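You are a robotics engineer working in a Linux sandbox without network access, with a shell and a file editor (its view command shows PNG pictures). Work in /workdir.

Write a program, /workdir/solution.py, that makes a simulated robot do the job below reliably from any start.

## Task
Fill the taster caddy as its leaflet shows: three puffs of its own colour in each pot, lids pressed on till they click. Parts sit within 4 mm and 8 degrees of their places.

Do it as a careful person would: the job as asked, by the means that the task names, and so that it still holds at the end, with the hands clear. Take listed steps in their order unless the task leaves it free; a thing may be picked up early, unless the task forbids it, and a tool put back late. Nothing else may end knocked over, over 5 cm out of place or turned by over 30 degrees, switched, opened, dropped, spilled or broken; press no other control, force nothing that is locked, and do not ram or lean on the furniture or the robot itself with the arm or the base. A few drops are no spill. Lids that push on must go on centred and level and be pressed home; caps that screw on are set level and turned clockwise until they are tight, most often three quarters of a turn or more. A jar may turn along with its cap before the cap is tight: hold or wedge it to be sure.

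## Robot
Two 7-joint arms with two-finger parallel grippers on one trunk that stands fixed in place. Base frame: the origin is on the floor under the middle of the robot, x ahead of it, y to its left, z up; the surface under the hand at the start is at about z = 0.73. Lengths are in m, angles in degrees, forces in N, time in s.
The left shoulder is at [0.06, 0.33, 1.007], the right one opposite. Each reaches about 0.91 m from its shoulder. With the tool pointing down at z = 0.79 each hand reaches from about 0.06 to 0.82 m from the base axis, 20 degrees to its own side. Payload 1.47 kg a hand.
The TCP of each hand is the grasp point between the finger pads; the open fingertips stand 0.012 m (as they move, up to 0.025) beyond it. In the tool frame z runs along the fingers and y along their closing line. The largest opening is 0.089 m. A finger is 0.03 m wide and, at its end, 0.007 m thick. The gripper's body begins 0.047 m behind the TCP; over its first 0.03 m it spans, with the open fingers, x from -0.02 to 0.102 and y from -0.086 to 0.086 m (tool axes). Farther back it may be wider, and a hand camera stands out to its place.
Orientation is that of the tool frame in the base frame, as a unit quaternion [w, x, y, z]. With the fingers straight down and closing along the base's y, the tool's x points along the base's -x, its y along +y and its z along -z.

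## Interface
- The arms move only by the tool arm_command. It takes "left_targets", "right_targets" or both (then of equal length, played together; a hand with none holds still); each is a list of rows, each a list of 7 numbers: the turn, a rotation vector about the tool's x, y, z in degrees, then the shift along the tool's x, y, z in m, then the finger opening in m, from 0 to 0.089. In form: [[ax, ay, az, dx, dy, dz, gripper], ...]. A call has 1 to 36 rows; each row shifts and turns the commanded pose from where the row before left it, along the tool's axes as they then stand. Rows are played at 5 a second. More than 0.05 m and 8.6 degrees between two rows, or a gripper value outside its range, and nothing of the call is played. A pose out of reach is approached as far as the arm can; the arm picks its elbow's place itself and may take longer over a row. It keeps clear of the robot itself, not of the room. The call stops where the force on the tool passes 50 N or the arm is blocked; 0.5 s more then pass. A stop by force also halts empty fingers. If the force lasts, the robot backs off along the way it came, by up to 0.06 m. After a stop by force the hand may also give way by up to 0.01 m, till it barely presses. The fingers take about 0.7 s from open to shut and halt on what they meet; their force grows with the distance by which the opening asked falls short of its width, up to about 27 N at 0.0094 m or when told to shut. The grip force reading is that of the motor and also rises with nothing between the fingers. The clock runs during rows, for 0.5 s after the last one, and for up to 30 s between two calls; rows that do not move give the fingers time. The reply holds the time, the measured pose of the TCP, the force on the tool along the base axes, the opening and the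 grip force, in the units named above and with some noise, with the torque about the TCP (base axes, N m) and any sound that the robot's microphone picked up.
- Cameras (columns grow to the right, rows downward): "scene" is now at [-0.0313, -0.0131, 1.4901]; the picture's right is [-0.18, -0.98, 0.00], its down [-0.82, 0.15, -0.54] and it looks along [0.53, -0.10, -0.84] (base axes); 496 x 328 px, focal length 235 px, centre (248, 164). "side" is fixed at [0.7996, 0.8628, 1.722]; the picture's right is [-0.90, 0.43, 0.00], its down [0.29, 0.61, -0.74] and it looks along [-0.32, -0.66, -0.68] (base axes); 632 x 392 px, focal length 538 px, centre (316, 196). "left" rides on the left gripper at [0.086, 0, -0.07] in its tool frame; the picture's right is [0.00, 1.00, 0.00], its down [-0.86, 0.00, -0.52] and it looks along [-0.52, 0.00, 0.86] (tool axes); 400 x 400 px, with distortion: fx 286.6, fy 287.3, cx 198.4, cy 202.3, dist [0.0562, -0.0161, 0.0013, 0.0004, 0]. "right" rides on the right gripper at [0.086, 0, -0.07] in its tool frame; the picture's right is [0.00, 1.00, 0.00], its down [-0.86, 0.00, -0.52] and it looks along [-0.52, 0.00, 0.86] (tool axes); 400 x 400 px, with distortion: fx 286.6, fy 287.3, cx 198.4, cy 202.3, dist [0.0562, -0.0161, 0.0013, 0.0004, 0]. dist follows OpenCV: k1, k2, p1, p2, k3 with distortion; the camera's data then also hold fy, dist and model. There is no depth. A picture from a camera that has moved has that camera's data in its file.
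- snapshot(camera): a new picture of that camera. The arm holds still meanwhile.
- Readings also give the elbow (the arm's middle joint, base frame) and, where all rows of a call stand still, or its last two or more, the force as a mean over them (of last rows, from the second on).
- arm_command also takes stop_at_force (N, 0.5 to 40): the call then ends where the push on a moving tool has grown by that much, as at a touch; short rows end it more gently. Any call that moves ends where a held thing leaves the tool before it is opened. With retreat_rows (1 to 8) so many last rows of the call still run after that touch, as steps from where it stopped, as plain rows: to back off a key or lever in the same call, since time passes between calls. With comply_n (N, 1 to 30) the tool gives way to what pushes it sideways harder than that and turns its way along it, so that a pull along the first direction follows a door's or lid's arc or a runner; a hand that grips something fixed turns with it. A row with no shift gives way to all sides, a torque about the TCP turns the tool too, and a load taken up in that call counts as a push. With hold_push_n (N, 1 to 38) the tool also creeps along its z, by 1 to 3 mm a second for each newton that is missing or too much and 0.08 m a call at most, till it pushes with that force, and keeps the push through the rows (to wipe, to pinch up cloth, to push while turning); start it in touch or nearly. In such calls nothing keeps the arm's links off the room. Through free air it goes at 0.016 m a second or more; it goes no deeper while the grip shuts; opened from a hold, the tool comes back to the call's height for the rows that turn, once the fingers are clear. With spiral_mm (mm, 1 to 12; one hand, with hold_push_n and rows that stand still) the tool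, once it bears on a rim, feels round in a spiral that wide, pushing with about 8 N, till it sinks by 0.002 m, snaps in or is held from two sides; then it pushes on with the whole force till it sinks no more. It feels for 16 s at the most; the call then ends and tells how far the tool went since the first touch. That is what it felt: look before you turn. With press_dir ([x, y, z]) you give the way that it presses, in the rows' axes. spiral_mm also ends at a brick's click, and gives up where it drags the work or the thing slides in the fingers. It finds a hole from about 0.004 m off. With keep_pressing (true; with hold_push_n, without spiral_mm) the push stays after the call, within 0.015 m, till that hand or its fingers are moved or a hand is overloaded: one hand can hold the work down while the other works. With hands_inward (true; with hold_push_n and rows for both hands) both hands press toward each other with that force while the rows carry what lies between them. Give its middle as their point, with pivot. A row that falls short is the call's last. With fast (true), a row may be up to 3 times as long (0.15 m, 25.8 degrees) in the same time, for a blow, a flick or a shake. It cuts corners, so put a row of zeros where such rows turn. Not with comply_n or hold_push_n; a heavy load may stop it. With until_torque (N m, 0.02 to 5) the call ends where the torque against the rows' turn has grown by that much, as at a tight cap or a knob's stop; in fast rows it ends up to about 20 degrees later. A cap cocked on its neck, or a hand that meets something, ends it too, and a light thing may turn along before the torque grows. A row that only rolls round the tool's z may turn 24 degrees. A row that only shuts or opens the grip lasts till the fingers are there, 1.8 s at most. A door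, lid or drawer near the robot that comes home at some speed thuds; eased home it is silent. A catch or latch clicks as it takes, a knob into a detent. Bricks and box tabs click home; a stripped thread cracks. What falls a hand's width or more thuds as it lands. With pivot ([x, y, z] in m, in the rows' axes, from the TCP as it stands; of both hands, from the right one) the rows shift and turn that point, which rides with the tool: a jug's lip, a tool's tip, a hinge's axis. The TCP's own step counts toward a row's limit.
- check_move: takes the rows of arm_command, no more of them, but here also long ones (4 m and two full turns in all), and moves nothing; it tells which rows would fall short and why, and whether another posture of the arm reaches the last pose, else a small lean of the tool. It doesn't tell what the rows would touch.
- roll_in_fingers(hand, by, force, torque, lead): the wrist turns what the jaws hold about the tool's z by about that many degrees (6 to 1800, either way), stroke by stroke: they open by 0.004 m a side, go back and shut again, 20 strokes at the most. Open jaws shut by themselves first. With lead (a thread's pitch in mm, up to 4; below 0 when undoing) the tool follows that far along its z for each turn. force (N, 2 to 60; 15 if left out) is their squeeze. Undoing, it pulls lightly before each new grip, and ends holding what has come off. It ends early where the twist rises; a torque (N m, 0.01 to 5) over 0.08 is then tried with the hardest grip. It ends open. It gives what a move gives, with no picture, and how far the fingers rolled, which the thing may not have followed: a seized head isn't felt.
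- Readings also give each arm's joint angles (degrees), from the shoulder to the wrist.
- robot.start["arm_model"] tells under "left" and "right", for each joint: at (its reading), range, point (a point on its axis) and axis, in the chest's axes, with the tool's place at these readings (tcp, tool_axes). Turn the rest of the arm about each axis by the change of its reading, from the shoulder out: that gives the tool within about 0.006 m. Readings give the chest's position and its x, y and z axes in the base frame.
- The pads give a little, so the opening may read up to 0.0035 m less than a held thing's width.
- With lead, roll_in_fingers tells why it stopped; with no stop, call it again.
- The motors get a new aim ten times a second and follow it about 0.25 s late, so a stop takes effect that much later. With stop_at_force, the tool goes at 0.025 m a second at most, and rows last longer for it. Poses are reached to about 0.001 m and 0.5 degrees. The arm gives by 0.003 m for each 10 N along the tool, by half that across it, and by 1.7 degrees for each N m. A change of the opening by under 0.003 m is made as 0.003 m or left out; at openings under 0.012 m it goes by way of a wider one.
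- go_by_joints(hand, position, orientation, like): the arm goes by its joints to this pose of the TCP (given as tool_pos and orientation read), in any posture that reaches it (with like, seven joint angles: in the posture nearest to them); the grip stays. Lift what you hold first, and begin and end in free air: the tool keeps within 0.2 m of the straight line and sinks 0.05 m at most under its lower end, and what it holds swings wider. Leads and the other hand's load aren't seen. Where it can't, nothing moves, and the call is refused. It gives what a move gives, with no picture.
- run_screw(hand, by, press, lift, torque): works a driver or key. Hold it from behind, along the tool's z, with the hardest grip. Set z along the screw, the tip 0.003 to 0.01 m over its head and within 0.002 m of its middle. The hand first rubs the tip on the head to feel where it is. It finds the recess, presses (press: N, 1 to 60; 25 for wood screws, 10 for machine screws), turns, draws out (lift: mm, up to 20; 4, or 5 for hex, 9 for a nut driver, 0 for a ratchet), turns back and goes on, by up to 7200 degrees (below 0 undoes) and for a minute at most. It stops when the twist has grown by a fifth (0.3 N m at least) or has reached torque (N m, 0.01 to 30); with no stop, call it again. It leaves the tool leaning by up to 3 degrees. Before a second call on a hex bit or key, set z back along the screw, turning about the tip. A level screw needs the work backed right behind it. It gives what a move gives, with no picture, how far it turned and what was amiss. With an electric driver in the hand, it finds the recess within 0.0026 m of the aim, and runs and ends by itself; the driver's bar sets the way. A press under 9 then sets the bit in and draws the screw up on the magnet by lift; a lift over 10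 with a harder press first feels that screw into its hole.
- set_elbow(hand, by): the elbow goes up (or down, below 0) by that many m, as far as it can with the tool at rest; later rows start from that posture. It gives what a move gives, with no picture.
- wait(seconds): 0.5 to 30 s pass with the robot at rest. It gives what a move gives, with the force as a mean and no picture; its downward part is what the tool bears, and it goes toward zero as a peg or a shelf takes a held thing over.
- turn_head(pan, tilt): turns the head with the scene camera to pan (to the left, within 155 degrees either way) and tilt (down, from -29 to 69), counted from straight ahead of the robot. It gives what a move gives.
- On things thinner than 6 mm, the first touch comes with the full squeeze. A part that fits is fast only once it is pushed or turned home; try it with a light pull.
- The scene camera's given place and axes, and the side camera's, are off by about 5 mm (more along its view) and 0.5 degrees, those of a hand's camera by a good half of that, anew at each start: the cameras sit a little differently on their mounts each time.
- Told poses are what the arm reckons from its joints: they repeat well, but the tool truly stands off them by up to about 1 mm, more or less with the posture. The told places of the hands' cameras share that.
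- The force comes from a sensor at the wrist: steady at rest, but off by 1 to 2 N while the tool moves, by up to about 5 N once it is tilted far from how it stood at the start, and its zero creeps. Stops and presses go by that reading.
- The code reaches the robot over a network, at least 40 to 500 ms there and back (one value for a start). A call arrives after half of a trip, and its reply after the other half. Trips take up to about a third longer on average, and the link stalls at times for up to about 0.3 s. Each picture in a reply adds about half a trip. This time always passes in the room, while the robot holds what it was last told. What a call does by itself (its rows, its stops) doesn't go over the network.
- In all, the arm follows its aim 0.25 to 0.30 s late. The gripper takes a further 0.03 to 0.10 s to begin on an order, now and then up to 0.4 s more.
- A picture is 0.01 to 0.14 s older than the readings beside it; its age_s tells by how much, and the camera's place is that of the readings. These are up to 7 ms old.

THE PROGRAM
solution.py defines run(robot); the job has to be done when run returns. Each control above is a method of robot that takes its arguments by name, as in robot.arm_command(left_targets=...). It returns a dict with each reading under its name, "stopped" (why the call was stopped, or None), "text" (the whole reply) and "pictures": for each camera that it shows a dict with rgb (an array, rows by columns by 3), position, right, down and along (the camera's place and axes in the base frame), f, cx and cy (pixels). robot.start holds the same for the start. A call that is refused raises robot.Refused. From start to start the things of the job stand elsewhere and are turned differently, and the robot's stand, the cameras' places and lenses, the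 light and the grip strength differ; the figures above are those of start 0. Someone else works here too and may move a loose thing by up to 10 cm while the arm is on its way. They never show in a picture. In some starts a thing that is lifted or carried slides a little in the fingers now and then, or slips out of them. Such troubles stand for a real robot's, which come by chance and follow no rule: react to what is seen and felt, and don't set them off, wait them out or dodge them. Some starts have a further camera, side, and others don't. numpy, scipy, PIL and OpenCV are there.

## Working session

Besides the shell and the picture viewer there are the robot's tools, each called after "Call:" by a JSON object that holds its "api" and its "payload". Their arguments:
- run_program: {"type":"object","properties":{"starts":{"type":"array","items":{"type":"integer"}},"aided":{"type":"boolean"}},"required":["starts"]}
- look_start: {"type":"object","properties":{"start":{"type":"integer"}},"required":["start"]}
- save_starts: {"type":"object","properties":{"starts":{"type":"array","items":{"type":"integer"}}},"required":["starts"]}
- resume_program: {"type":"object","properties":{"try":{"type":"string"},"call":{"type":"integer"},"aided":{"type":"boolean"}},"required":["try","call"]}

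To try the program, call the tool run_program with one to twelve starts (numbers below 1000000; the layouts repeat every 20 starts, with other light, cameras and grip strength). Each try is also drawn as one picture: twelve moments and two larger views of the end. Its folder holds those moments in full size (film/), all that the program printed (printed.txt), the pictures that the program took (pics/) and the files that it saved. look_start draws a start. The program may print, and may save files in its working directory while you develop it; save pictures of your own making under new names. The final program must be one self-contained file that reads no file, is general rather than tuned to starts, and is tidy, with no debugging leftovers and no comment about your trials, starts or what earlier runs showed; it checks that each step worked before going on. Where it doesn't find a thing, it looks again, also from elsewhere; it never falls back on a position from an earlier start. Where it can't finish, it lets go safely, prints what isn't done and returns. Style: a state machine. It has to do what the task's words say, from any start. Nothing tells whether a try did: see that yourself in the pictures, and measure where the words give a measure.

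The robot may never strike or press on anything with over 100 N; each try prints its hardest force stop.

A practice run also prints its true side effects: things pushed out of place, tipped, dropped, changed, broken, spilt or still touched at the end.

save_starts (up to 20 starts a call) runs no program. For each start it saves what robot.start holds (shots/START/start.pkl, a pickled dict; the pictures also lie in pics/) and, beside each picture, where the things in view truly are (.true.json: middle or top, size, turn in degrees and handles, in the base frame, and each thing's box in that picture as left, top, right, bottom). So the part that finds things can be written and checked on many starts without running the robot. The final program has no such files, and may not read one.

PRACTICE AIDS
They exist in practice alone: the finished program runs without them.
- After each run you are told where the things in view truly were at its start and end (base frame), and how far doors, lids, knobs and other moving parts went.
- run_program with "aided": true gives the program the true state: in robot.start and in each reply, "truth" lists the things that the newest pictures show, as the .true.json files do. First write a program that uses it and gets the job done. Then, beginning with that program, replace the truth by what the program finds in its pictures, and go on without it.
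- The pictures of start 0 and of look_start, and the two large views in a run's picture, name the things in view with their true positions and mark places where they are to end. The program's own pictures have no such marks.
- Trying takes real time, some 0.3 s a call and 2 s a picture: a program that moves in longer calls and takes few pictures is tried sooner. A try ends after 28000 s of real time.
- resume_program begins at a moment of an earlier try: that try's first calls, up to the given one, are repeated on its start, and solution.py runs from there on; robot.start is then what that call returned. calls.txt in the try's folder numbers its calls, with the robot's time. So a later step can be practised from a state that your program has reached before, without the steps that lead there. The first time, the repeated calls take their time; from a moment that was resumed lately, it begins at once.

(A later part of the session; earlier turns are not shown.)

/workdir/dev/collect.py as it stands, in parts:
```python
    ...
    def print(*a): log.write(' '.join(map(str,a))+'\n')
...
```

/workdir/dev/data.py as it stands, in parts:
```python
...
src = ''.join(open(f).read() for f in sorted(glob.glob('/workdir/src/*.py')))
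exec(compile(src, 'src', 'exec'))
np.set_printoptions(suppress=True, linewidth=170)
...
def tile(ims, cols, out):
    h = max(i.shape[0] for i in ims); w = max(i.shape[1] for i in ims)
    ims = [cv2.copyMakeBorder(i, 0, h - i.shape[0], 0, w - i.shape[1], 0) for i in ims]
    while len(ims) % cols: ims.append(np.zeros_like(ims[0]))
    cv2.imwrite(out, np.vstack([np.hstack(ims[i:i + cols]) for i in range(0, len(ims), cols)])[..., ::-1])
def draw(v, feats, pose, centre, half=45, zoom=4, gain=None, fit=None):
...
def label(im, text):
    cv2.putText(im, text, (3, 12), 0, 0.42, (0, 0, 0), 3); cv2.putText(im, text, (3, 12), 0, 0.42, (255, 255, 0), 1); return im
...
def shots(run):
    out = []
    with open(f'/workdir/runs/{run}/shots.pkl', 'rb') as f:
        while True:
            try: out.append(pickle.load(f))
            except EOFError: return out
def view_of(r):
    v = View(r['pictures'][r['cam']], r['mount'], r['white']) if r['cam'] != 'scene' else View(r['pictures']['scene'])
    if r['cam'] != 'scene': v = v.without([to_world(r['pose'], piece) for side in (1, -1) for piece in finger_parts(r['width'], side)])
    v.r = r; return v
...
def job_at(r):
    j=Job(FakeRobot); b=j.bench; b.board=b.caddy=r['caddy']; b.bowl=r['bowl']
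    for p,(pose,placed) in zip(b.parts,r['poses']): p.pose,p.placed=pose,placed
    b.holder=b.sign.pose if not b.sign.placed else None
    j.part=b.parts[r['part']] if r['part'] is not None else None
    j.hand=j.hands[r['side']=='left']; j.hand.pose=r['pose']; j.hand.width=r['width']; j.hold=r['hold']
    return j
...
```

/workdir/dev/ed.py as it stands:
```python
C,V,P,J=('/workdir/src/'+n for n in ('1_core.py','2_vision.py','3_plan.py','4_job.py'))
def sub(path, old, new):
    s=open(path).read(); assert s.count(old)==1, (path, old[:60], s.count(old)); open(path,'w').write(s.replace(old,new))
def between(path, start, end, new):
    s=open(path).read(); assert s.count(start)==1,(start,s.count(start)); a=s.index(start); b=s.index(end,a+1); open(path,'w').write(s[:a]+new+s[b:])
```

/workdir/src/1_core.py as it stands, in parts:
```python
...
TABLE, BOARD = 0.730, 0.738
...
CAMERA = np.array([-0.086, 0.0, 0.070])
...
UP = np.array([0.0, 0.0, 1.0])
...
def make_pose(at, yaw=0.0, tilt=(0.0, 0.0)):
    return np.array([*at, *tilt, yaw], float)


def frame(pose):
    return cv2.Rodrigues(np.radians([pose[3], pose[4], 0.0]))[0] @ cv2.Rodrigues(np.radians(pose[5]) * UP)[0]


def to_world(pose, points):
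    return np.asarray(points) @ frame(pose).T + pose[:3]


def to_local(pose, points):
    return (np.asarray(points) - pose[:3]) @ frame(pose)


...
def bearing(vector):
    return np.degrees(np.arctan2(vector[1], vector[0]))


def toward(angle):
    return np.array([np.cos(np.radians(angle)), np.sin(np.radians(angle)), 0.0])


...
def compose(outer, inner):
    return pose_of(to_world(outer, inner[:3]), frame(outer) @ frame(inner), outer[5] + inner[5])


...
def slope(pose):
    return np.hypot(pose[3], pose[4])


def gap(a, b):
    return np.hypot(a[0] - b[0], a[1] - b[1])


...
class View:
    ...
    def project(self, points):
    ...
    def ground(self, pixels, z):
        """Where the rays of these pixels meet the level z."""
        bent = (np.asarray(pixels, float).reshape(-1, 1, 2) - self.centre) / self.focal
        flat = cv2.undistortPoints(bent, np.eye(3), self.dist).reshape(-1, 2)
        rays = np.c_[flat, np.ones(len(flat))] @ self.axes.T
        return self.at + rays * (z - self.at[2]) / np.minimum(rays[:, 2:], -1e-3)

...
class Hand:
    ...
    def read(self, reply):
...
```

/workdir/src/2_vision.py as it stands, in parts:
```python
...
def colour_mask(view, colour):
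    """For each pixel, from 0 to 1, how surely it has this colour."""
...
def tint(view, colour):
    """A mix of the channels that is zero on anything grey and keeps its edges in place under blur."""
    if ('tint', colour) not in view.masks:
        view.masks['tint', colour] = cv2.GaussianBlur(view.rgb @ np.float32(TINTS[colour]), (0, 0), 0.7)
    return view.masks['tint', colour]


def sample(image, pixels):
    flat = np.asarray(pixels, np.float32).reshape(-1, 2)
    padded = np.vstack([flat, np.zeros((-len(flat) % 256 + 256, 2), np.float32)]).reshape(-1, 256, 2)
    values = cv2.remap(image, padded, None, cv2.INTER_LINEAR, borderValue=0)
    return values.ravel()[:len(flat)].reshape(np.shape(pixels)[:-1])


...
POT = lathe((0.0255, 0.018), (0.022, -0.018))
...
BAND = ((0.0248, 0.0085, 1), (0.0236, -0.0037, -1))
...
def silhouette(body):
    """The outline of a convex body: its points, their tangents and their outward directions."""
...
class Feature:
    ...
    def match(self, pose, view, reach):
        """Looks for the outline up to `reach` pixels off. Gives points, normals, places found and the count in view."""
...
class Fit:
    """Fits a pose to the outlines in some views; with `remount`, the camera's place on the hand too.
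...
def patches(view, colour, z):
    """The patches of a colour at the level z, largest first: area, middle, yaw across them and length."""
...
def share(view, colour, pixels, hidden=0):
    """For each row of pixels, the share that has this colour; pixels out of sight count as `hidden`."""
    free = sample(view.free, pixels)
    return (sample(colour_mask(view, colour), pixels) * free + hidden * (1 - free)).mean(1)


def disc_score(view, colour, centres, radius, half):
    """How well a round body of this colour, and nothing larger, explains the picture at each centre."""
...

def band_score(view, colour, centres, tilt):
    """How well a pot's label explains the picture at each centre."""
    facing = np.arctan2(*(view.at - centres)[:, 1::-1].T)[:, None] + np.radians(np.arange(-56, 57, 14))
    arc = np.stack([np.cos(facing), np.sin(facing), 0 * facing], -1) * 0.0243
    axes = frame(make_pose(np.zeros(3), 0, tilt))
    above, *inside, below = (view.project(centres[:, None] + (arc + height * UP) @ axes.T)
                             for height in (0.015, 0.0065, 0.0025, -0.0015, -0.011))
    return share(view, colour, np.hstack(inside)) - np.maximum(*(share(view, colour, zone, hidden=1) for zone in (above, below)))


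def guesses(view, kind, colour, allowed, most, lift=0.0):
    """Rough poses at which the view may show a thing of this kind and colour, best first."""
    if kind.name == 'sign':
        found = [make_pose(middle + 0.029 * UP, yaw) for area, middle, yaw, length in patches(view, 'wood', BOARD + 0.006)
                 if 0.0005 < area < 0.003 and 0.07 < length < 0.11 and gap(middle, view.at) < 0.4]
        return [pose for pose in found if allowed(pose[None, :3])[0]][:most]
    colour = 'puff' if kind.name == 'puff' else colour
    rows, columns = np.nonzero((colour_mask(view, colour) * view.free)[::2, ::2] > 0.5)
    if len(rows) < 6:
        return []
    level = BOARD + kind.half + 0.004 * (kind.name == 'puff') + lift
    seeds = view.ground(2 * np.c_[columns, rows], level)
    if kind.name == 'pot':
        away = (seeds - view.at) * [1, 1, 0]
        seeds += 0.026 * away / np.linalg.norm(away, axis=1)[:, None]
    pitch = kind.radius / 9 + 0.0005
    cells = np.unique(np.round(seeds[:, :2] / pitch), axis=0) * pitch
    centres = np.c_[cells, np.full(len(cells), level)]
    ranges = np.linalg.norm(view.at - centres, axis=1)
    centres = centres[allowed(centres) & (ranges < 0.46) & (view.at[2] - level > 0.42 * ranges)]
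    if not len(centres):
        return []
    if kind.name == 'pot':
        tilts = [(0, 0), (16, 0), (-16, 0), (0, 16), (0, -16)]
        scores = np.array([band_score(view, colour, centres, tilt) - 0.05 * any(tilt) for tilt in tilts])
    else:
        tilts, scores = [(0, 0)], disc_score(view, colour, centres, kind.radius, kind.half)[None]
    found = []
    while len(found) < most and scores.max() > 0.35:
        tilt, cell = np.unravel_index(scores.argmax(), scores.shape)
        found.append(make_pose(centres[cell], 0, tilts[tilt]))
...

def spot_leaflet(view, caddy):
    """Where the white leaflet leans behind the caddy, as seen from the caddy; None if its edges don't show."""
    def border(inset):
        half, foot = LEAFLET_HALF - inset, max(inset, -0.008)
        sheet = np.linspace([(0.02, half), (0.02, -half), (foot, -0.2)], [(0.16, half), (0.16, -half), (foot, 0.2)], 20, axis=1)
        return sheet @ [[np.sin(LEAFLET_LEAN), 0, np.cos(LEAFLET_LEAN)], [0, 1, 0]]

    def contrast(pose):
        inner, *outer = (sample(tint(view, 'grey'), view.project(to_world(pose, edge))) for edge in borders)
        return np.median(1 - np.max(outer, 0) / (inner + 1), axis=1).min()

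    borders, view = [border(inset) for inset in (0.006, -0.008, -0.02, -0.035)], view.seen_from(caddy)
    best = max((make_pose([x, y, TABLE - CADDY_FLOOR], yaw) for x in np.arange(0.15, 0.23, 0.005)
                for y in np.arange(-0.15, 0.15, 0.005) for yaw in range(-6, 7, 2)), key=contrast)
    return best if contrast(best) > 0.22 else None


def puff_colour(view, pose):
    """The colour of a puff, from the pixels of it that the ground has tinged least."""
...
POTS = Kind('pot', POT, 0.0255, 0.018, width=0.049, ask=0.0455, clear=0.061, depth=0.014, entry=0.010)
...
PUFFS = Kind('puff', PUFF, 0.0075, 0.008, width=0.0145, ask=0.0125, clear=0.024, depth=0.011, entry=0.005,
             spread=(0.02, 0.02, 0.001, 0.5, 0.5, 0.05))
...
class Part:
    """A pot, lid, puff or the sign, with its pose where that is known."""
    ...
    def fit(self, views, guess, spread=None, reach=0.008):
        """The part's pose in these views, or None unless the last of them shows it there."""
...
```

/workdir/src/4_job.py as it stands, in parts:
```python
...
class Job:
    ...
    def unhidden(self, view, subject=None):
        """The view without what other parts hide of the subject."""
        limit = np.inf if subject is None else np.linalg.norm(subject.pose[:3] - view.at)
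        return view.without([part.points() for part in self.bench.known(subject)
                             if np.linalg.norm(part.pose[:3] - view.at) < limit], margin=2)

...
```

```bash
cd /workdir && grep -v feel runs/023_start11/log.txt | awk -F'[][ ]' '($2>=200 && $2<=262) || ($2>=362 && $2<=412) || ($2>=478&&$2<=500) || ($2>=545 && $2<=600)' | cut -c1-175; echo; grep -h inhand runs/02[23]_*/log.txt | sed 's/.*inhand//' | tr -d '[]' | awk '{ if (sqrt($1*$1+$3*$3)>3.5 || $5>2.5 || $5<-2.5) print}' | tr '\n' ';'; awk '$1>=476 && $1<=500' runs/023_start11/joints.txt | cut -c1-100 | awk 'NR%3==0'
```

```text
[206 238s] locate a yellow puff -> GRASP #49 at [0.5668 0.3206 0.7492] err [-0.2  1.6 -0.8] tilt 0/0
[210 243s] !! GRASP, a yellow puff: it is no longer there
[212 246s] recover a yellow puff -> LOCATE #50 
[218 251s] locate a yellow puff -> GRASP #52 at [0.5668 0.3195 0.7496] err [-0.2  0.5 -0.4] tilt 0/0
[231 265s] grasp a yellow puff -> CARRY #53  left hand [-0.  0. 20.] w 0.0148 hold [ -0.2   0.  -22.1] [ 0.2 -0.1  0. ]
[236 268s] carry a yellow puff -> INSERT #54 at [0.564  0.0974 0.8011] err [-43.  -37.6 -24.9] tilt 0/2 | pot at [0.575  0.0967 0.7602] err [-0.   0.7  0.2] tilt 1/0 left hand
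[243 277s] insert a yellow puff -> CHECK #54 
[246 278s] check a yellow puff -> CHOOSE #55 IN [-5  2 -6]t0
[252 283s] locate a yellow puff -> GRASP #57 at [0.4994 0.3046 0.751 ] err [ 0.4 -0.4  1. ] tilt 0/0
[362 393s] locate a red puff -> GRASP #72 at [0.5304 0.2907 0.7491] err [-0.6 -1.3 -0.9] tilt 0/0
[366 396s] !! GRASP, a red puff: it is no longer there
[368 398s] recover a red puff -> LOCATE #73 
[374 403s] locate a red puff -> GRASP #75 at [0.5318 0.2926 0.7497] err [ 0.8  0.6 -0.3] tilt 0/0
[378 407s] !! GRASP, a red puff: it is no longer there
[380 409s] recover a red puff -> LOCATE #76 
[386 413s] locate a red puff -> GRASP #78 at [0.5313 0.2924 0.7496] err [ 0.3  0.4 -0.4] tilt 0/0
[402 430s] grasp a red puff -> CARRY #79  left hand [-0.  0. 10.] w 0.0148 hold [  0.1   0.  -22.8] [ 0.1 -0.   0. ]
[408 435s] carry a red puff -> INSERT #80 at [0.5663 0.0201 0.8003] err [-13.7 -10.9  46.3] tilt 0/180 | pot at [0.5763 0.0209 0.7597] err [ 0.3  1.9 -0.3] tilt 2/0 left hand 
[478 507s] carry a green puff -> INSERT #90 at [ 0.566  -0.0557  0.8016] err [-57.  -29.7 -26.4] tilt 0/2 | pot at [ 0.5772 -0.0548  0.7603] err [0.2 1.2 0.3] tilt 2/0 left ha
[485 516s] insert a green puff -> CHECK #90 
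[487 517s]    check left hand would fall short: row 2 (row 2: joint 1 at its end (1 is at the shoulder); short by 0.006 m and 0.0 degrees; another posture of the arm reaches t
[489 518s]    check left hand would fall short: row 2, 3 (row 2: joint 1 at its end (1 is at the shoulder); short by 0.034 m and 7.0 degrees; another posture of the arm reache
[491 519s]    check left hand would fall short: row 2, 3 (row 2: joint 1 at its end (1 is at the shoulder); short by 0.045 m and 34.0 degrees; another posture of the arm reach
[491 519s] !! CHECK, a green puff: its pot is not seen in the well
[495 524s] track_caddy a green puff -> CHECK #91 
[498 526s] check a green puff -> CHOOSE #92 IN [-6 -2 -7]t90
[546 577s] check a green puff -> CHOOSE #98 IN [ -2 -10  -7]t90 [ 4 10 -6]t0
[554 585s] locate a green puff -> GRASP #100 at [0.5997 0.3436 0.7468] err [-1.3 -0.4 -3.2] tilt 0/0
[554 585s] !! GRASP, a green puff: no way to grip it
[556 587s] recover a green puff -> LOCATE #100 
[562 592s] locate a green puff -> GRASP #102 at [0.6008 0.3445 0.7486] err [-0.2  0.5 -1.4] tilt 0/0
[576 608s] grasp a green puff -> CARRY #103  left hand [ 0. -0. 50.] w 0.0148 hold [ -0.4   0.  -22.6] [0.1 0.2 0. ]
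[578 609s]    check left hand would fall short: row 2 (row 2: joint 1 at its end (1 is at the shoulder); short by 0.003 m and 0.0 degrees; another posture of the arm reaches t
[579 609s]    check left hand would fall short: row 2, 3 (row 2: joint 1 at its end (1 is at the shoulder); short by 0.022 m and 2.0 degrees; another posture of the arm reache
[580 609s]    check left hand would fall short: row 3, 4 (row 3: joint 1 at its end (1 is at the shoulder); short by 0.035 m and 6.0 degrees; another posture of the arm reache
[580 609s] !! CARRY, a green puff: its pot is not seen in the well
[583 612s] track_caddy a green puff -> CARRY #104 
[584 612s]    check left hand would fall short: row 3 (row 3: joint 1 at its end (1 is at the shoulder); short by 0.004 m and 2.0 degrees; another posture of the arm reaches t
[585 612s]    check left hand would fall short: row 3, 4 (row 3: joint 1 at its end (1 is at the shoulder); short by 0.036 m and 16.0 degrees; another posture of the arm reach
[586 612s]    check left hand would fall short: row 3, 4, 5 (row 3: joint 1 at its end (1 is at the shoulder); short by 0.003 m and 2.0 degrees; another posture of the arm rea
[586 612s] !! CARRY, a green puff: its pot is not seen in the well
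[589 615s] track_caddy a green puff -> CARRY #105 
[590 615s]    check left hand would fall short: row 2, 3 (row 2: joint 1 at its end (1 is at the shoulder); short by 0.005 m and 1.0 degrees; another posture of the arm reache
[591 615s]    check left hand would fall short: row 2, 3 (row 2: joint 1 at its end (1 is at the shoulder); short by 0.039 m and 7.0 degrees; another posture of the arm reache
[592 615s]    check left hand would fall short: row 3, 4 (row 3: joint 1 at its end (1 is at the shoulder); short by 0.07 m and 29.0 degrees; another posture of the arm reache
[592 615s] !! CARRY, a green puff: its pot is not seen in the well
[595 618s] track_caddy a green puff -> CARRY #106 
[597 619s]    check left hand would fall short: row 2, 3 (row 2: joint 1 at its end (1 is at the shoulder); short by 0.008 m and 1.0 degrees; another posture of the arm reache
[598 619s]    check left hand would fall short: row 2, 3 (row 2: joint 1 at its end (1 is at the shoulder); short by 0.058 m and 6.0 degrees; another posture of the arm reache
[599 619s]    check left hand would fall short: row 2, 3 (row 2: joint 1 at its end (1 is at the shoulder); short by 0.078 m and 13.0 degrees; another posture of the arm reach
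[599 619s] !! CARRY, a green puff: its pot is not seen in the well

  2.7 -0.4 -2.9 0.6 1.1;  2.1 -0.1 -3.   0.2 -0.5;  1.8 -0.1 -3.6 0.  0.9;  2.1 -0.1 -3.  0.1 0.2;  1.9 -0.  -3.2  0. -0.;  2.   0.1 -3.1 -0.3  0.2;  2.5  0.  -2.7 0.  0.4;479 a left [0.5676, -0.0544, 0.8238] [172.7, -79.6, -92.6, 77.7, -79.4, 89.4, -79.7] 0.0144 6.6 [0.0
482 a left [0.5676, -0.0555, 0.8239] [172.9, -79.6, -92.7, 77.5, -79.3, 89.4, -79.7] 0.0144 6.1 [-0.
485 a left [0.5667, -0.0535, 0.8395] [172.6, -78.1, -92.0, 77.5, -78.0, 90.3, -80.3] 0.0241 0.1 [0.0
490 s left [0.5667, -0.0543, 0.8391] [175.4, -64.0, -109.7, 78.5, -60.0, 77.5, -84.2] 0.0241 0.1 [0.
497 a left [0.5281, -0.0464, 0.8492] [175.4, -51.9, -118.6, 87.6, -45.5, 70.6, 54.5] 0.0241 0.0 [-0.
```

```bash
cd /workdir && cat > dev/joints.py <<'E'
import sys,re,glob,numpy as np,ast
def load(run):
    out=[]
    for l in open(f'/workdir/runs/{run}/joints.txt'):
        m=re.match(r'(\d+) (\w) (\w+) (\[.*?\]) (\[.*?\])',l); out.append((int(m[1]),m[2],m[3],ast.literal_eval(m[4]),ast.literal_eval(m[5])))
    return out
E
python3 - <<'E'
exec(open('/workdir/dev/joints.py').read())
import os
J=load('023_start11'); last=None
for i,(c,k,s,p,q) in enumerate(J):
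    if s=='left' and 180<c<500 and (k=='s' or J[i+1][1]=='s' or last is None or abs(q[2]-last[2])>18): print(c,k,p,[round(a) for a in q]); last=q
for run in sorted(os.listdir('/workdir/runs')):
    if run[:3] in('022','023'):
        J=load(run)
        print(run,*[f"{s[0]}: j1 {min(q[0] for _,_,t,_,q in J if t==s):.0f}..{max(q[0] for _,_,t,_,q in J if t==s):.0f} j2 {min(q[1] for _,_,t,_,q in J if t==s):.0f} j3 {min(q[2] for _,_,t,_,q in J if t==s):.0f}..{max(q[2] for _,_,t,_,q in J if t==s):.0f} se {sum(k=='s' for _,k,t,_,_ in J if t==s)}" for s in('left','right')])
E
python3 -c "
import pickle;s=pickle.load(open('/workdir/shots/0/start.pkl','rb'));print([j['range'] for j in s['arm_model']['left']['joints']] if 'joints' in s['arm_model']['left'] else s['arm_model']['left'].keys())"
```

```text
202 a [0.5601, 0.3154, 0.8292] [128, -28, -122, 121, -37, 47, -106]
268 a [0.6053, 0.1327, 0.8468] [152, -47, -118, 97, -48, 66, -81]
270 s [0.6054, 0.1332, 0.847] [166, -35, -138, 99, -30, 57, -91]
284 a [0.5338, 0.3508, 0.8309] [117, -24, -116, 127, -36, 44, -111]
298 a [0.5402, 0.3565, 0.7723] [132, -30, -134, 124, -34, 40, -49]
318 a [0.5075, 0.2391, 0.8297] [125, -23, -111, 130, -37, 44, -95]
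340 a [0.6142, 0.0519, 0.8489] [169, -48, -126, 86, -43, 66, -89]
342 s [0.6143, 0.052, 0.8489] [171, -47, -129, 86, -41, 65, -90]
351 a [0.5649, 0.0208, 0.839] [168, -48, -122, 93, -45, 65, -82]
352 s [0.565, 0.0204, 0.8393] [174, -42, -132, 94, -36, 61, -87]
354 a [0.6143, 0.0527, 0.8482] [169, -49, -126, 86, -44, 66, -89]
356 s [0.6141, 0.0528, 0.848] [171, -47, -129, 86, -41, 65, -90]
377 a [0.531, 0.2918, 0.8174] [119, -35, -111, 124, -44, 51, -135]
404 a [0.6154, 0.0527, 0.847] [170, -49, -127, 85, -43, 67, -89]
406 s [0.6155, 0.0529, 0.8469] [171, -48, -129, 85, -41, 66, -90]
413 a [0.5658, 0.0205, 0.8381] [168, -48, -122, 94, -44, 64, -83]
414 s [0.5661, 0.0207, 0.8383] [174, -42, -132, 94, -35, 60, -87]
416 a [0.6141, 0.0532, 0.8484] [168, -50, -125, 86, -45, 68, -88]
418 s [0.614, 0.0531, 0.8487] [174, -45, -134, 86, -37, 64, -91]
436 a [0.6141, 0.0519, 0.8488] [169, -49, -126, 86, -44, 66, -89]
438 s [0.6143, 0.0521, 0.8488] [171, -47, -129, 86, -41, 65, -90]
447 a [0.5816, 0.0115, 0.8388] [170, -52, -121, 88, -47, 68, -82]
448 s [0.5818, 0.0114, 0.8388] [175, -47, -130, 88, -38, 64, -86]
450 a [0.6156, 0.0527, 0.8478] [169, -50, -125, 85, -45, 68, -88]
452 s [0.6152, 0.0524, 0.8477] [174, -45, -133, 86, -37, 64, -92]
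474 a [0.6222, -0.027, 0.8486] [175, -78, -92, 66, -80, 92, -87]
476 s [0.6224, -0.0268, 0.849] [175, -78, -93, 66, -80, 92, -87]
485 a [0.5667, -0.0535, 0.8395] [173, -78, -92, 78, -78, 90, -80]
486 s [0.5671, -0.0538, 0.8394] [175, -64, -110, 78, -60, 78, -84]
488 s [0.5667, -0.0543, 0.8391] [175, -64, -110, 78, -60, 78, -84]
490 s [0.5667, -0.0543, 0.8391] [175, -64, -110, 78, -60, 78, -84]
492 s [0.5667, -0.0543, 0.8391] [175, -64, -110, 78, -60, 78, -84]
497 a [0.5281, -0.0464, 0.8492] [175, -52, -119, 88, -46, 71, 54]
499 s [0.5282, -0.0461, 0.8491] [175, -52, -119, 88, -46, 70, 54]
022_start1 l: j1 -18..53 j2 -57 j3 -49..36 se 1 r: j1 -19..69 j2 -50 j3 -65..18 se 1
022_start14 l: j1 -40..56 j2 -57 j3 -49..46 se 2 r: j1 -50..54 j2 -54 j3 -47..51 se 2
022_start2 l: j1 11..61 j2 -55 j3 -61..1 se 0 r: j1 -15..57 j2 -55 j3 -47..26 se 1
022_start4 l: j1 -68..46 j2 -65 j3 -32..56 se 0 r: j1 -15..57 j2 -40 j3 -34..43 se 0
022_start5 l: j1 -146..45 j2 -60 j3 -49..143 se 1 r: j1 -28..63 j2 -70 j3 -51..56 se 1
022_start6 l: j1 -174..75 j2 -54 j3 -47..164 se 6 r: j1 -39..59 j2 -65 j3 -50..84 se 1
022_start7 l: j1 -169..49 j2 -63 j3 -50..163 se 5 r: j1 -32..36 j2 -60 j3 -23..81 se 0
022_start8 l: j1 -17..56 j2 -46 j3 -42..37 se 0 r: j1 4..62 j2 -57 j3 -51..13 se 0
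023_start10 l: j1 -43..47 j2 -62 j3 -50..44 se 1 r: j1 -13..53 j2 -39 j3 -34..32 se 0
023_start11 l: j1 11..176 j2 -81 j3 -162..-8 se 31 r: j1 -171..39 j2 -64 j3 -47..175 se 12
023_start12 l: j1 -22..42 j2 -71 j3 -46..39 se 1 r: j1 -170..-86 j2 -62 j3 107..160 se 7
023_start13 l: j1 -93..93 j2 -65 j3 -52..101 se 2 r: j1 -16..40 j2 -55 j3 -47..43 se 1
023_start15 l: j1 -44..106 j2 -69 j3 -64..49 se 2 r: j1 -19..72 j2 -53 j3 -59..22 se 1
023_start17 l: j1 -2..176 j2 -76 j3 -166..24 se 2 r: j1 -43..91 j2 -75 j3 -78..33 se 2
023_start18 l: j1 -130..75 j2 -57 j3 -48..129 se 1 r: j1 -30..53 j2 -40 j3 -34..48 se 0
023_start19 l: j1 -6..62 j2 -60 j3 -50..31 se 1 r: j1 -15..40 j2 -55 j3 -47..19 se 1
023_start24 l: j1 -36..51 j2 -51 j3 -46..44 se 1 r: j1 -42..40 j2 -35 j3 -19..61 se 1
023_start25 l: j1 -88..63 j2 -80 j3 -46..115 se 2 r: j1 -9..59 j2 -84 j3 -37..46 se 0
023_start27 l: j1 -54..52 j2 -47 j3 -33..70 se 0 r: j1 -21..50 j2 -45 j3 -31..40 se 0
023_start9 l: j1 -28..83 j2 -88 j3 -49..49 se 1 r: j1 -16..69 j2 -57 j3 -62..25 se 1
dict_keys(['at', 'range', 'point', 'axis', 'slides', 'tcp', 'tool_axes'])
```

```bash
cd /workdir && python3 - <<'E'
exec(open('/workdir/dev/data.py').read())
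S={r['n']:r for r in shots('023_start11')}
ims=[]
for n in (48,49,50,71,72,73,74,75,76,99,100,103):
    r=S[n]; v=view_of(r); j=job_at(r); p=j.part
    T=min([a for a in r['truth'] if 'puff' in a['name']],key=lambda a:gap(a['centre'],p.pose))
    f=Fit(p.features,[v],make_pose(T['centre']),PUFFS.spread,0.0045)
    print(n,r['state'],f.support.round(2),f.count,((f.pose[:3]-T['centre'])*1e3).round(1),puff_colour(v,f.pose),p.colour)
    ims.append(label(draw(v,p.features,make_pose(T['centre']),T['centre'],half=32,zoom=4),f"{n}"))
tile(ims,6,'/tmp/v/m.png'); print(S[50]['mount'],S[50]['white'])
E
```

```text
48 LOCATE [1.] [45.] [-1.3  0.6  0.6] yellow yellow
49 LOCATE [1.] [44.] [ 0.  1. -0.] yellow yellow
50 GRASP [1.] [47.] [-0.9  0.2  0.7] yellow yellow
71 LOCATE [1.] [45.] [-1.3 -2.3  0.2] red red
72 LOCATE [0.84] [38.] [ 0.1 -1.  -0. ] red red
73 GRASP [0.98] [46.] [ 1.1  0.3 -0.1] red red
74 LOCATE [1.] [44.] [ 0.9  0.5 -0.1] red red
75 LOCATE [0.89] [39.] [ 0.7  0.4 -0.1] red red
76 GRASP [0.7] [33.] [-0.8 -1.7  0.4] red red
99 LOCATE [1.] [44.] [ 0.3 -1.1 -0.3] green green
100 LOCATE [1.] [44.] [ 0.2  1.2 -0.6] green green
103 GRASP [1.] [47.] [ 0.5 -0.1 -0.9] green green
[-0.00106554 -0.00123031 -0.00056837 -0.16049287 -0.12039317  0.27511172] [1.0245537  1.0194805  0.95545655]
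```

View /tmp/v/m.png

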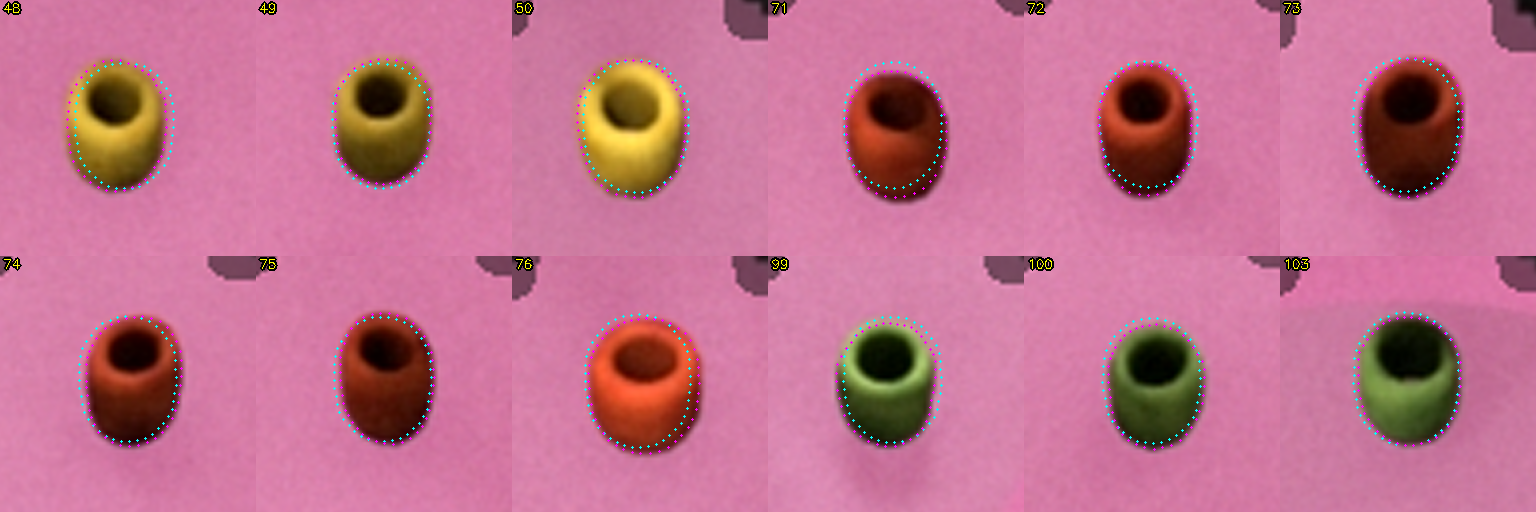

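```bash
cd /workdir && python3 - <<'E'
exec(open('/workdir/dev/data.py').read())
for run in ('023_start11','023_start19','023_start12','023_start15','022_start8'):
    out=[];ages=[]
    for r in shots(run):
        if r['cam']=='scene': continue
        v=view_of(r); p=r['pictures'][r['cam']]
        d=to_local(r['pose'],v.told_at)-CAMERA; ax=frame(r['pose']).T@v.told_axes
        out.append((r['n'],r['cam'],d,ax)); ages.append(p.get('age_s'))
    res=[]
    for side in('left','right'):
        o=[x for x in out if x[1]==side]; m=np.median([x[2] for x in o],0); A=Rotation.from_matrix([x[3] for x in o]); Am=A.mean()
        res+=[(x[0],np.linalg.norm(x[2]-m)*1e3,np.degrees((a*Am.inv()).magnitude())) for x,a in zip(o,A)]
    res=np.array(res); print(run,np.percentile(res[:,1],[50,90,100]).round(2),np.percentile(res[:,2],[50,90,100]).round(2),'age',ages[:5])
    if run=='023_start11': print([(int(a),round(b,1),round(c,2)) for a,b,c in res.tolist() if a in(48,49,50,71,72,73,74,75,76,99,100,103)])
E
```

```text
023_start11 [0.32 0.66 1.38] [0.08 0.13 0.26] age [0.119, 0.133, 0.124, 0.133, 0.12]
[(48, 0.2, 0.05), (49, 0.8, 0.04), (50, 0.4, 0.08), (71, 0.5, 0.06), (72, 0.3, 0.16), (73, 0.2, 0.1), (74, 0.3, 0.04), (75, 0.2, 0.13), (76, 0.4, 0.09), (99, 0.6, 0.13), (100, 0.4, 0.11), (103, 0.3, 0.06)]
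023_start19 [0.41 0.7  1.52] [0.09 0.15 0.25] age [0.109, 0.11, 0.099, 0.1, 0.123]
023_start12 [0.4  0.82 1.34] [0.11 0.17 0.31] age [0.029, 0.025, 0.045, 0.021, 0.032]
023_start15 [0.42 0.79 1.11] [0.08 0.14 0.18] age [0.021, 0.042, 0.027, 0.026, 0.026]
022_start8 [0.33 0.59 0.98] [0.08 0.14 0.17] age [0.028, 0.041, 0.043, 0.046, 0.017]
```

```bash
cd /workdir && python3 - <<'E'
exec(open('/workdir/dev/data.py').read())
ims=[]
for r in shots('023_start17'):
    if r['n']<29: continue
    T=[a for a in r['truth'] if a['name']=='chilli pot']
    if not T: continue
    v=view_of(r); c=np.array(T[0]['centre']); px=v.project(c)
    if np.all((px>35)&(px<365)) and sample(v.free,px[None])[0]>.5 and np.linalg.norm(c-v.at)<.4:
        ims.append(label(draw(v,[],make_pose(c),c,half=52,zoom=3),f"{r['n']} d{np.linalg.norm(c-v.at):.2f} az{bearing(c-v.at):.0f}"))
print(len(ims),T)
tile(ims[:10],5,'/tmp/v/m.png')
E
```

```text
9 [{'name': 'chilli pot', 'centre': [0.477, -0.182, 0.762], 'size': [0.051, 0.051, 0.036], 'yaw': -38.0, 'tilt': 85, 'foot_top_z': [0.726, 0.798]}]
```

View /tmp/v/m.png

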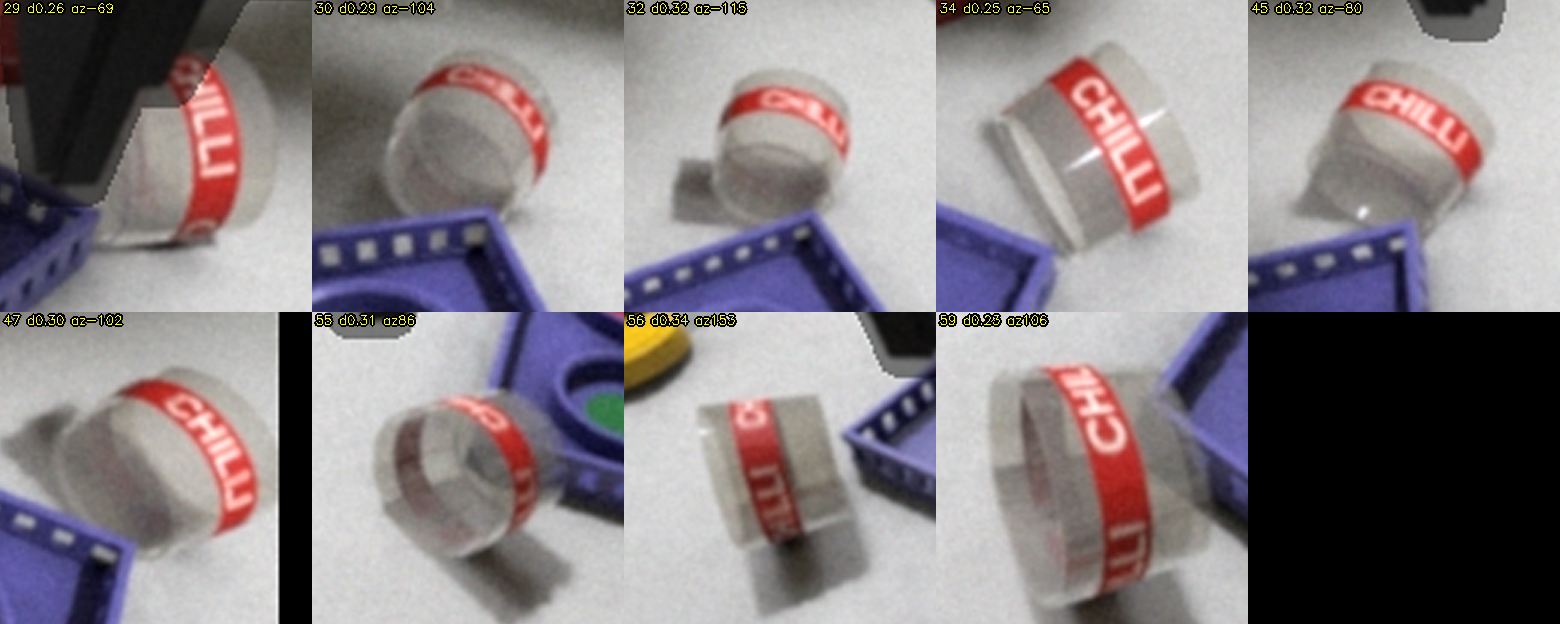

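```bash
cd /workdir && python3 - <<'E'
exec(open('dev/ed.py').read())
between(V,"def band_score(view, colour, centres, tilt):","def spot_leaflet(",'''def band_score(view, colour, centres, tilt):
    """How well a pot's label explains the picture at each centre."""
    axes = frame(make_pose(np.zeros(3), 0, tilt))
    facing = np.arctan2(*((view.at - centres) @ axes)[:, 1::-1].T)[:, None] + np.radians(np.arange(-56, 57, 14))
    arc = np.stack([np.cos(facing), np.sin(facing), 0 * facing], -1) * 0.0243
    above, *inside, below = (view.project(centres[:, None] + (arc + height * UP) @ axes.T)
                             for height in (0.015, 0.0065, 0.0025, -0.0015, -0.011))
    return share(view, colour, np.hstack(inside)) - np.maximum(*(share(view, colour, zone, hidden=1) for zone in (above, below)))


def guesses(view, kind, colour, allowed, most, lift=0.0, lying=False):
    """Rough poses at which the view may show a thing of this kind and colour, best first."""
    if kind.name == 'sign':
        found = [make_pose(middle + 0.029 * UP, yaw) for area, middle, yaw, length in patches(view, 'wood', BOARD + 0.006)
                 if 0.0005 < area < 0.003 and 0.07 < length < 0.11 and gap(middle, view.at) < 0.4]
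        return [pose for pose in found if allowed(pose[None, :3])[0]][:most]
    colour = 'puff' if kind.name == 'puff' else colour
    rows, columns = np.nonzero((colour_mask(view, colour) * view.free)[::2, ::2] > 0.5)
    if len(rows) < 6:
        return []
    level = BOARD + kind.half + 0.004 * (kind.name == 'puff') + lift
    seeds = view.ground(2 * np.c_[columns, rows], level + kind.radius * lying)
    if kind.name == 'pot' and not lying:
        away = (seeds - view.at) * [1, 1, 0]
        seeds += 0.026 * away / np.linalg.norm(away, axis=1)[:, None]
    pitch = kind.radius / 9 + 0.0005
    cells = np.unique(np.round(seeds[:, :2] / pitch), axis=0) * pitch
    centres = np.c_[cells, np.full(len(cells), level)]
    ranges = np.linalg.norm(view.at - centres, axis=1)
    centres = centres[allowed(centres) & (ranges < 0.46) & (view.at[2] - level > 0.42 * ranges)]
    if not len(centres):
        return []
    if kind.name == 'pot':
        tilts = [(0, 0), (16, 0), (-16, 0), (0, 16), (0, -16)]
        tilts = [85 * toward(way)[:2] for way in range(0, 360, 15)] if lying else tilts
        scores = np.array([band_score(view, colour, centres, tilt) - 0.05 * any(tilt) for tilt in tilts])
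    else:
        tilts, scores = [(0, 0)], disc_score(view, colour, centres, kind.radius, kind.half)[None]
    found = []
    while len(found) < most and scores.max() > 0.35:
        tilt, cell = np.unravel_index(scores.argmax(), scores.shape)
        found.append(make_pose(centres[cell], 0, tilts[tilt]))
        scores[:, np.linalg.norm(centres - centres[cell], axis=1) < 1.8 * kind.radius] = 0
    return found


def right_way_round(views, pot):
    """The pot's pose, or the one turned end for end about its label: that whose clear body shows better."""
    def contrast(pose, view):
        points, _, outward = silhouette(POT)(pose, view)
        pixels = [view.project(to_world(pose, points + step * outward)) for step in (-0.04, 0.04)]
        inner, outer = (sample(tint(view, 'grey'), side) for side in pixels)
        return np.mean(np.minimum(np.abs(inner - outer) / (inner + outer + 10), 0.06) * sample(view.free, pixels[0]))

    turned = compose(pot, make_pose((BAND[0][1] + BAND[1][1]) * UP, 0, (180, 0)))
    return max((pot, turned), key=lambda pose: sum(contrast(pose, view) for view in views))


''')
E
cat > /tmp/lying.py <<'E'
exec(open('/workdir/dev/data.py').read().replace("exec(compile(src,","exec(compile(src.replace('    return max((pot, turned), key','    global CON; CON=[sum(contrast(p,v) for v in views)/len(views) for p in (pot,turned)]\\n    return max((pot, turned), key'),"))
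S=[r for r in shots('023_start17') if r['n']>=29]; c=np.array([0.477,-0.182,0.762]); good=[]
for r in S:
    v=view_of(r); p=Part(POTS,'red')
    for g in guesses(v,POTS,'red',lambda c:np.ones(len(c),bool),3,0.006,True):
        f=p.fit([v],g)
        if f is not None or gap(g,c)<.02:
            if f is not None:
                w=right_way_round([v],f); good.append((v,w))
                print(r['n'],((f[:3]-c)*1e3).round(),round(slope(f)),round(bearing(frame(f)[:,2])),'->',round(slope(w)),round(bearing(frame(w)[:,2])),np.round(CON,3))
            else: print(r['n'],'nofit',((g[:3]-c)*1e3).round(),round(bearing(frame(g)[:,2])))
R=[]
for run in sorted(os.listdir('runs')):
    if run[:3]!='023': continue
    L=[r for r in shots(run) if r['state']=='LOCATE' and r['part'] is not None and r['part']<3]
    for a,b in zip(L,L[1:]):
        if b['n']!=a['n']+1 or a['part']!=b['part']: continue
        j=job_at(a); vs=[j.unhidden(view_of(r),j.part) for r in (a,b)]; f=j.part.fit(vs,j.part.pose)
        if f is not None: right_way_round(vs,f); R.append((CON[0]/CON[1],f[2]>0.7585))
R=np.array(R); print('free',np.sort(R[R[:,1]==0,0]).round(2),'\nwell',np.sort(R[R[:,1]==1,0]).round(2))
E
python3 /tmp/lying.py 2>&1 | grep -vi warn
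```

```text
29 [-5. -4.  2.] 93 50 -> 87 -130 [0.024 0.027]
30 [-2. -4. -1.] 85 -125 -> 85 -125 [0.046 0.044]
31 [-1. -3. -0.] 86 -125 -> 94 55 [0.038 0.041]
32 [-2. -3. -1.] 87 -127 -> 87 -127 [0.047 0.044]
34 [-4. -2.  5.] 95 55 -> 85 -125 [0.028 0.037]
35 [ 2. -4.  1.] 89 64 -> 91 -116 [0.028 0.032]
36 [ 6. -9.  1.] 91 57 -> 89 -123 [0.023 0.024]
45 [-4. -6.  3.] 100 52 -> 80 -128 [0.03  0.033]
47 [-1. -2. -0.] 84 -125 -> 84 -125 [0.043 0.041]
55 [-0.  0.  0.] 88 -124 -> 88 -124 [0.053 0.046]
56 [-3.  0.  1.] 84 -124 -> 84 -124 [0.046 0.019]
59 [-0. -0.  1.] 86 -124 -> 86 -124 [0.053 0.032]
free [1.06 1.08 1.13 1.13 1.15 1.15 1.16 1.17 1.18 1.19 1.19 1.19 1.19 1.2  1.2  1.2  1.2  1.21 1.22 1.23 1.24 1.24 1.25 1.25 1.28 1.28 1.29 1.29 1.29 1.3  1.3  1.31 1.31
 1.31 1.35 1.37 1.66] 
well [0.95 0.97 0.97 0.98 0.98 0.99 0.99 1.   1.   1.01 1.01 1.01 1.02 1.02 1.03 1.03 1.03 1.04 1.05 1.07 1.07 1.08 1.08 1.09 1.09 1.09 1.09 1.09 1.11 1.13 1.13 1.13 1.14]
```

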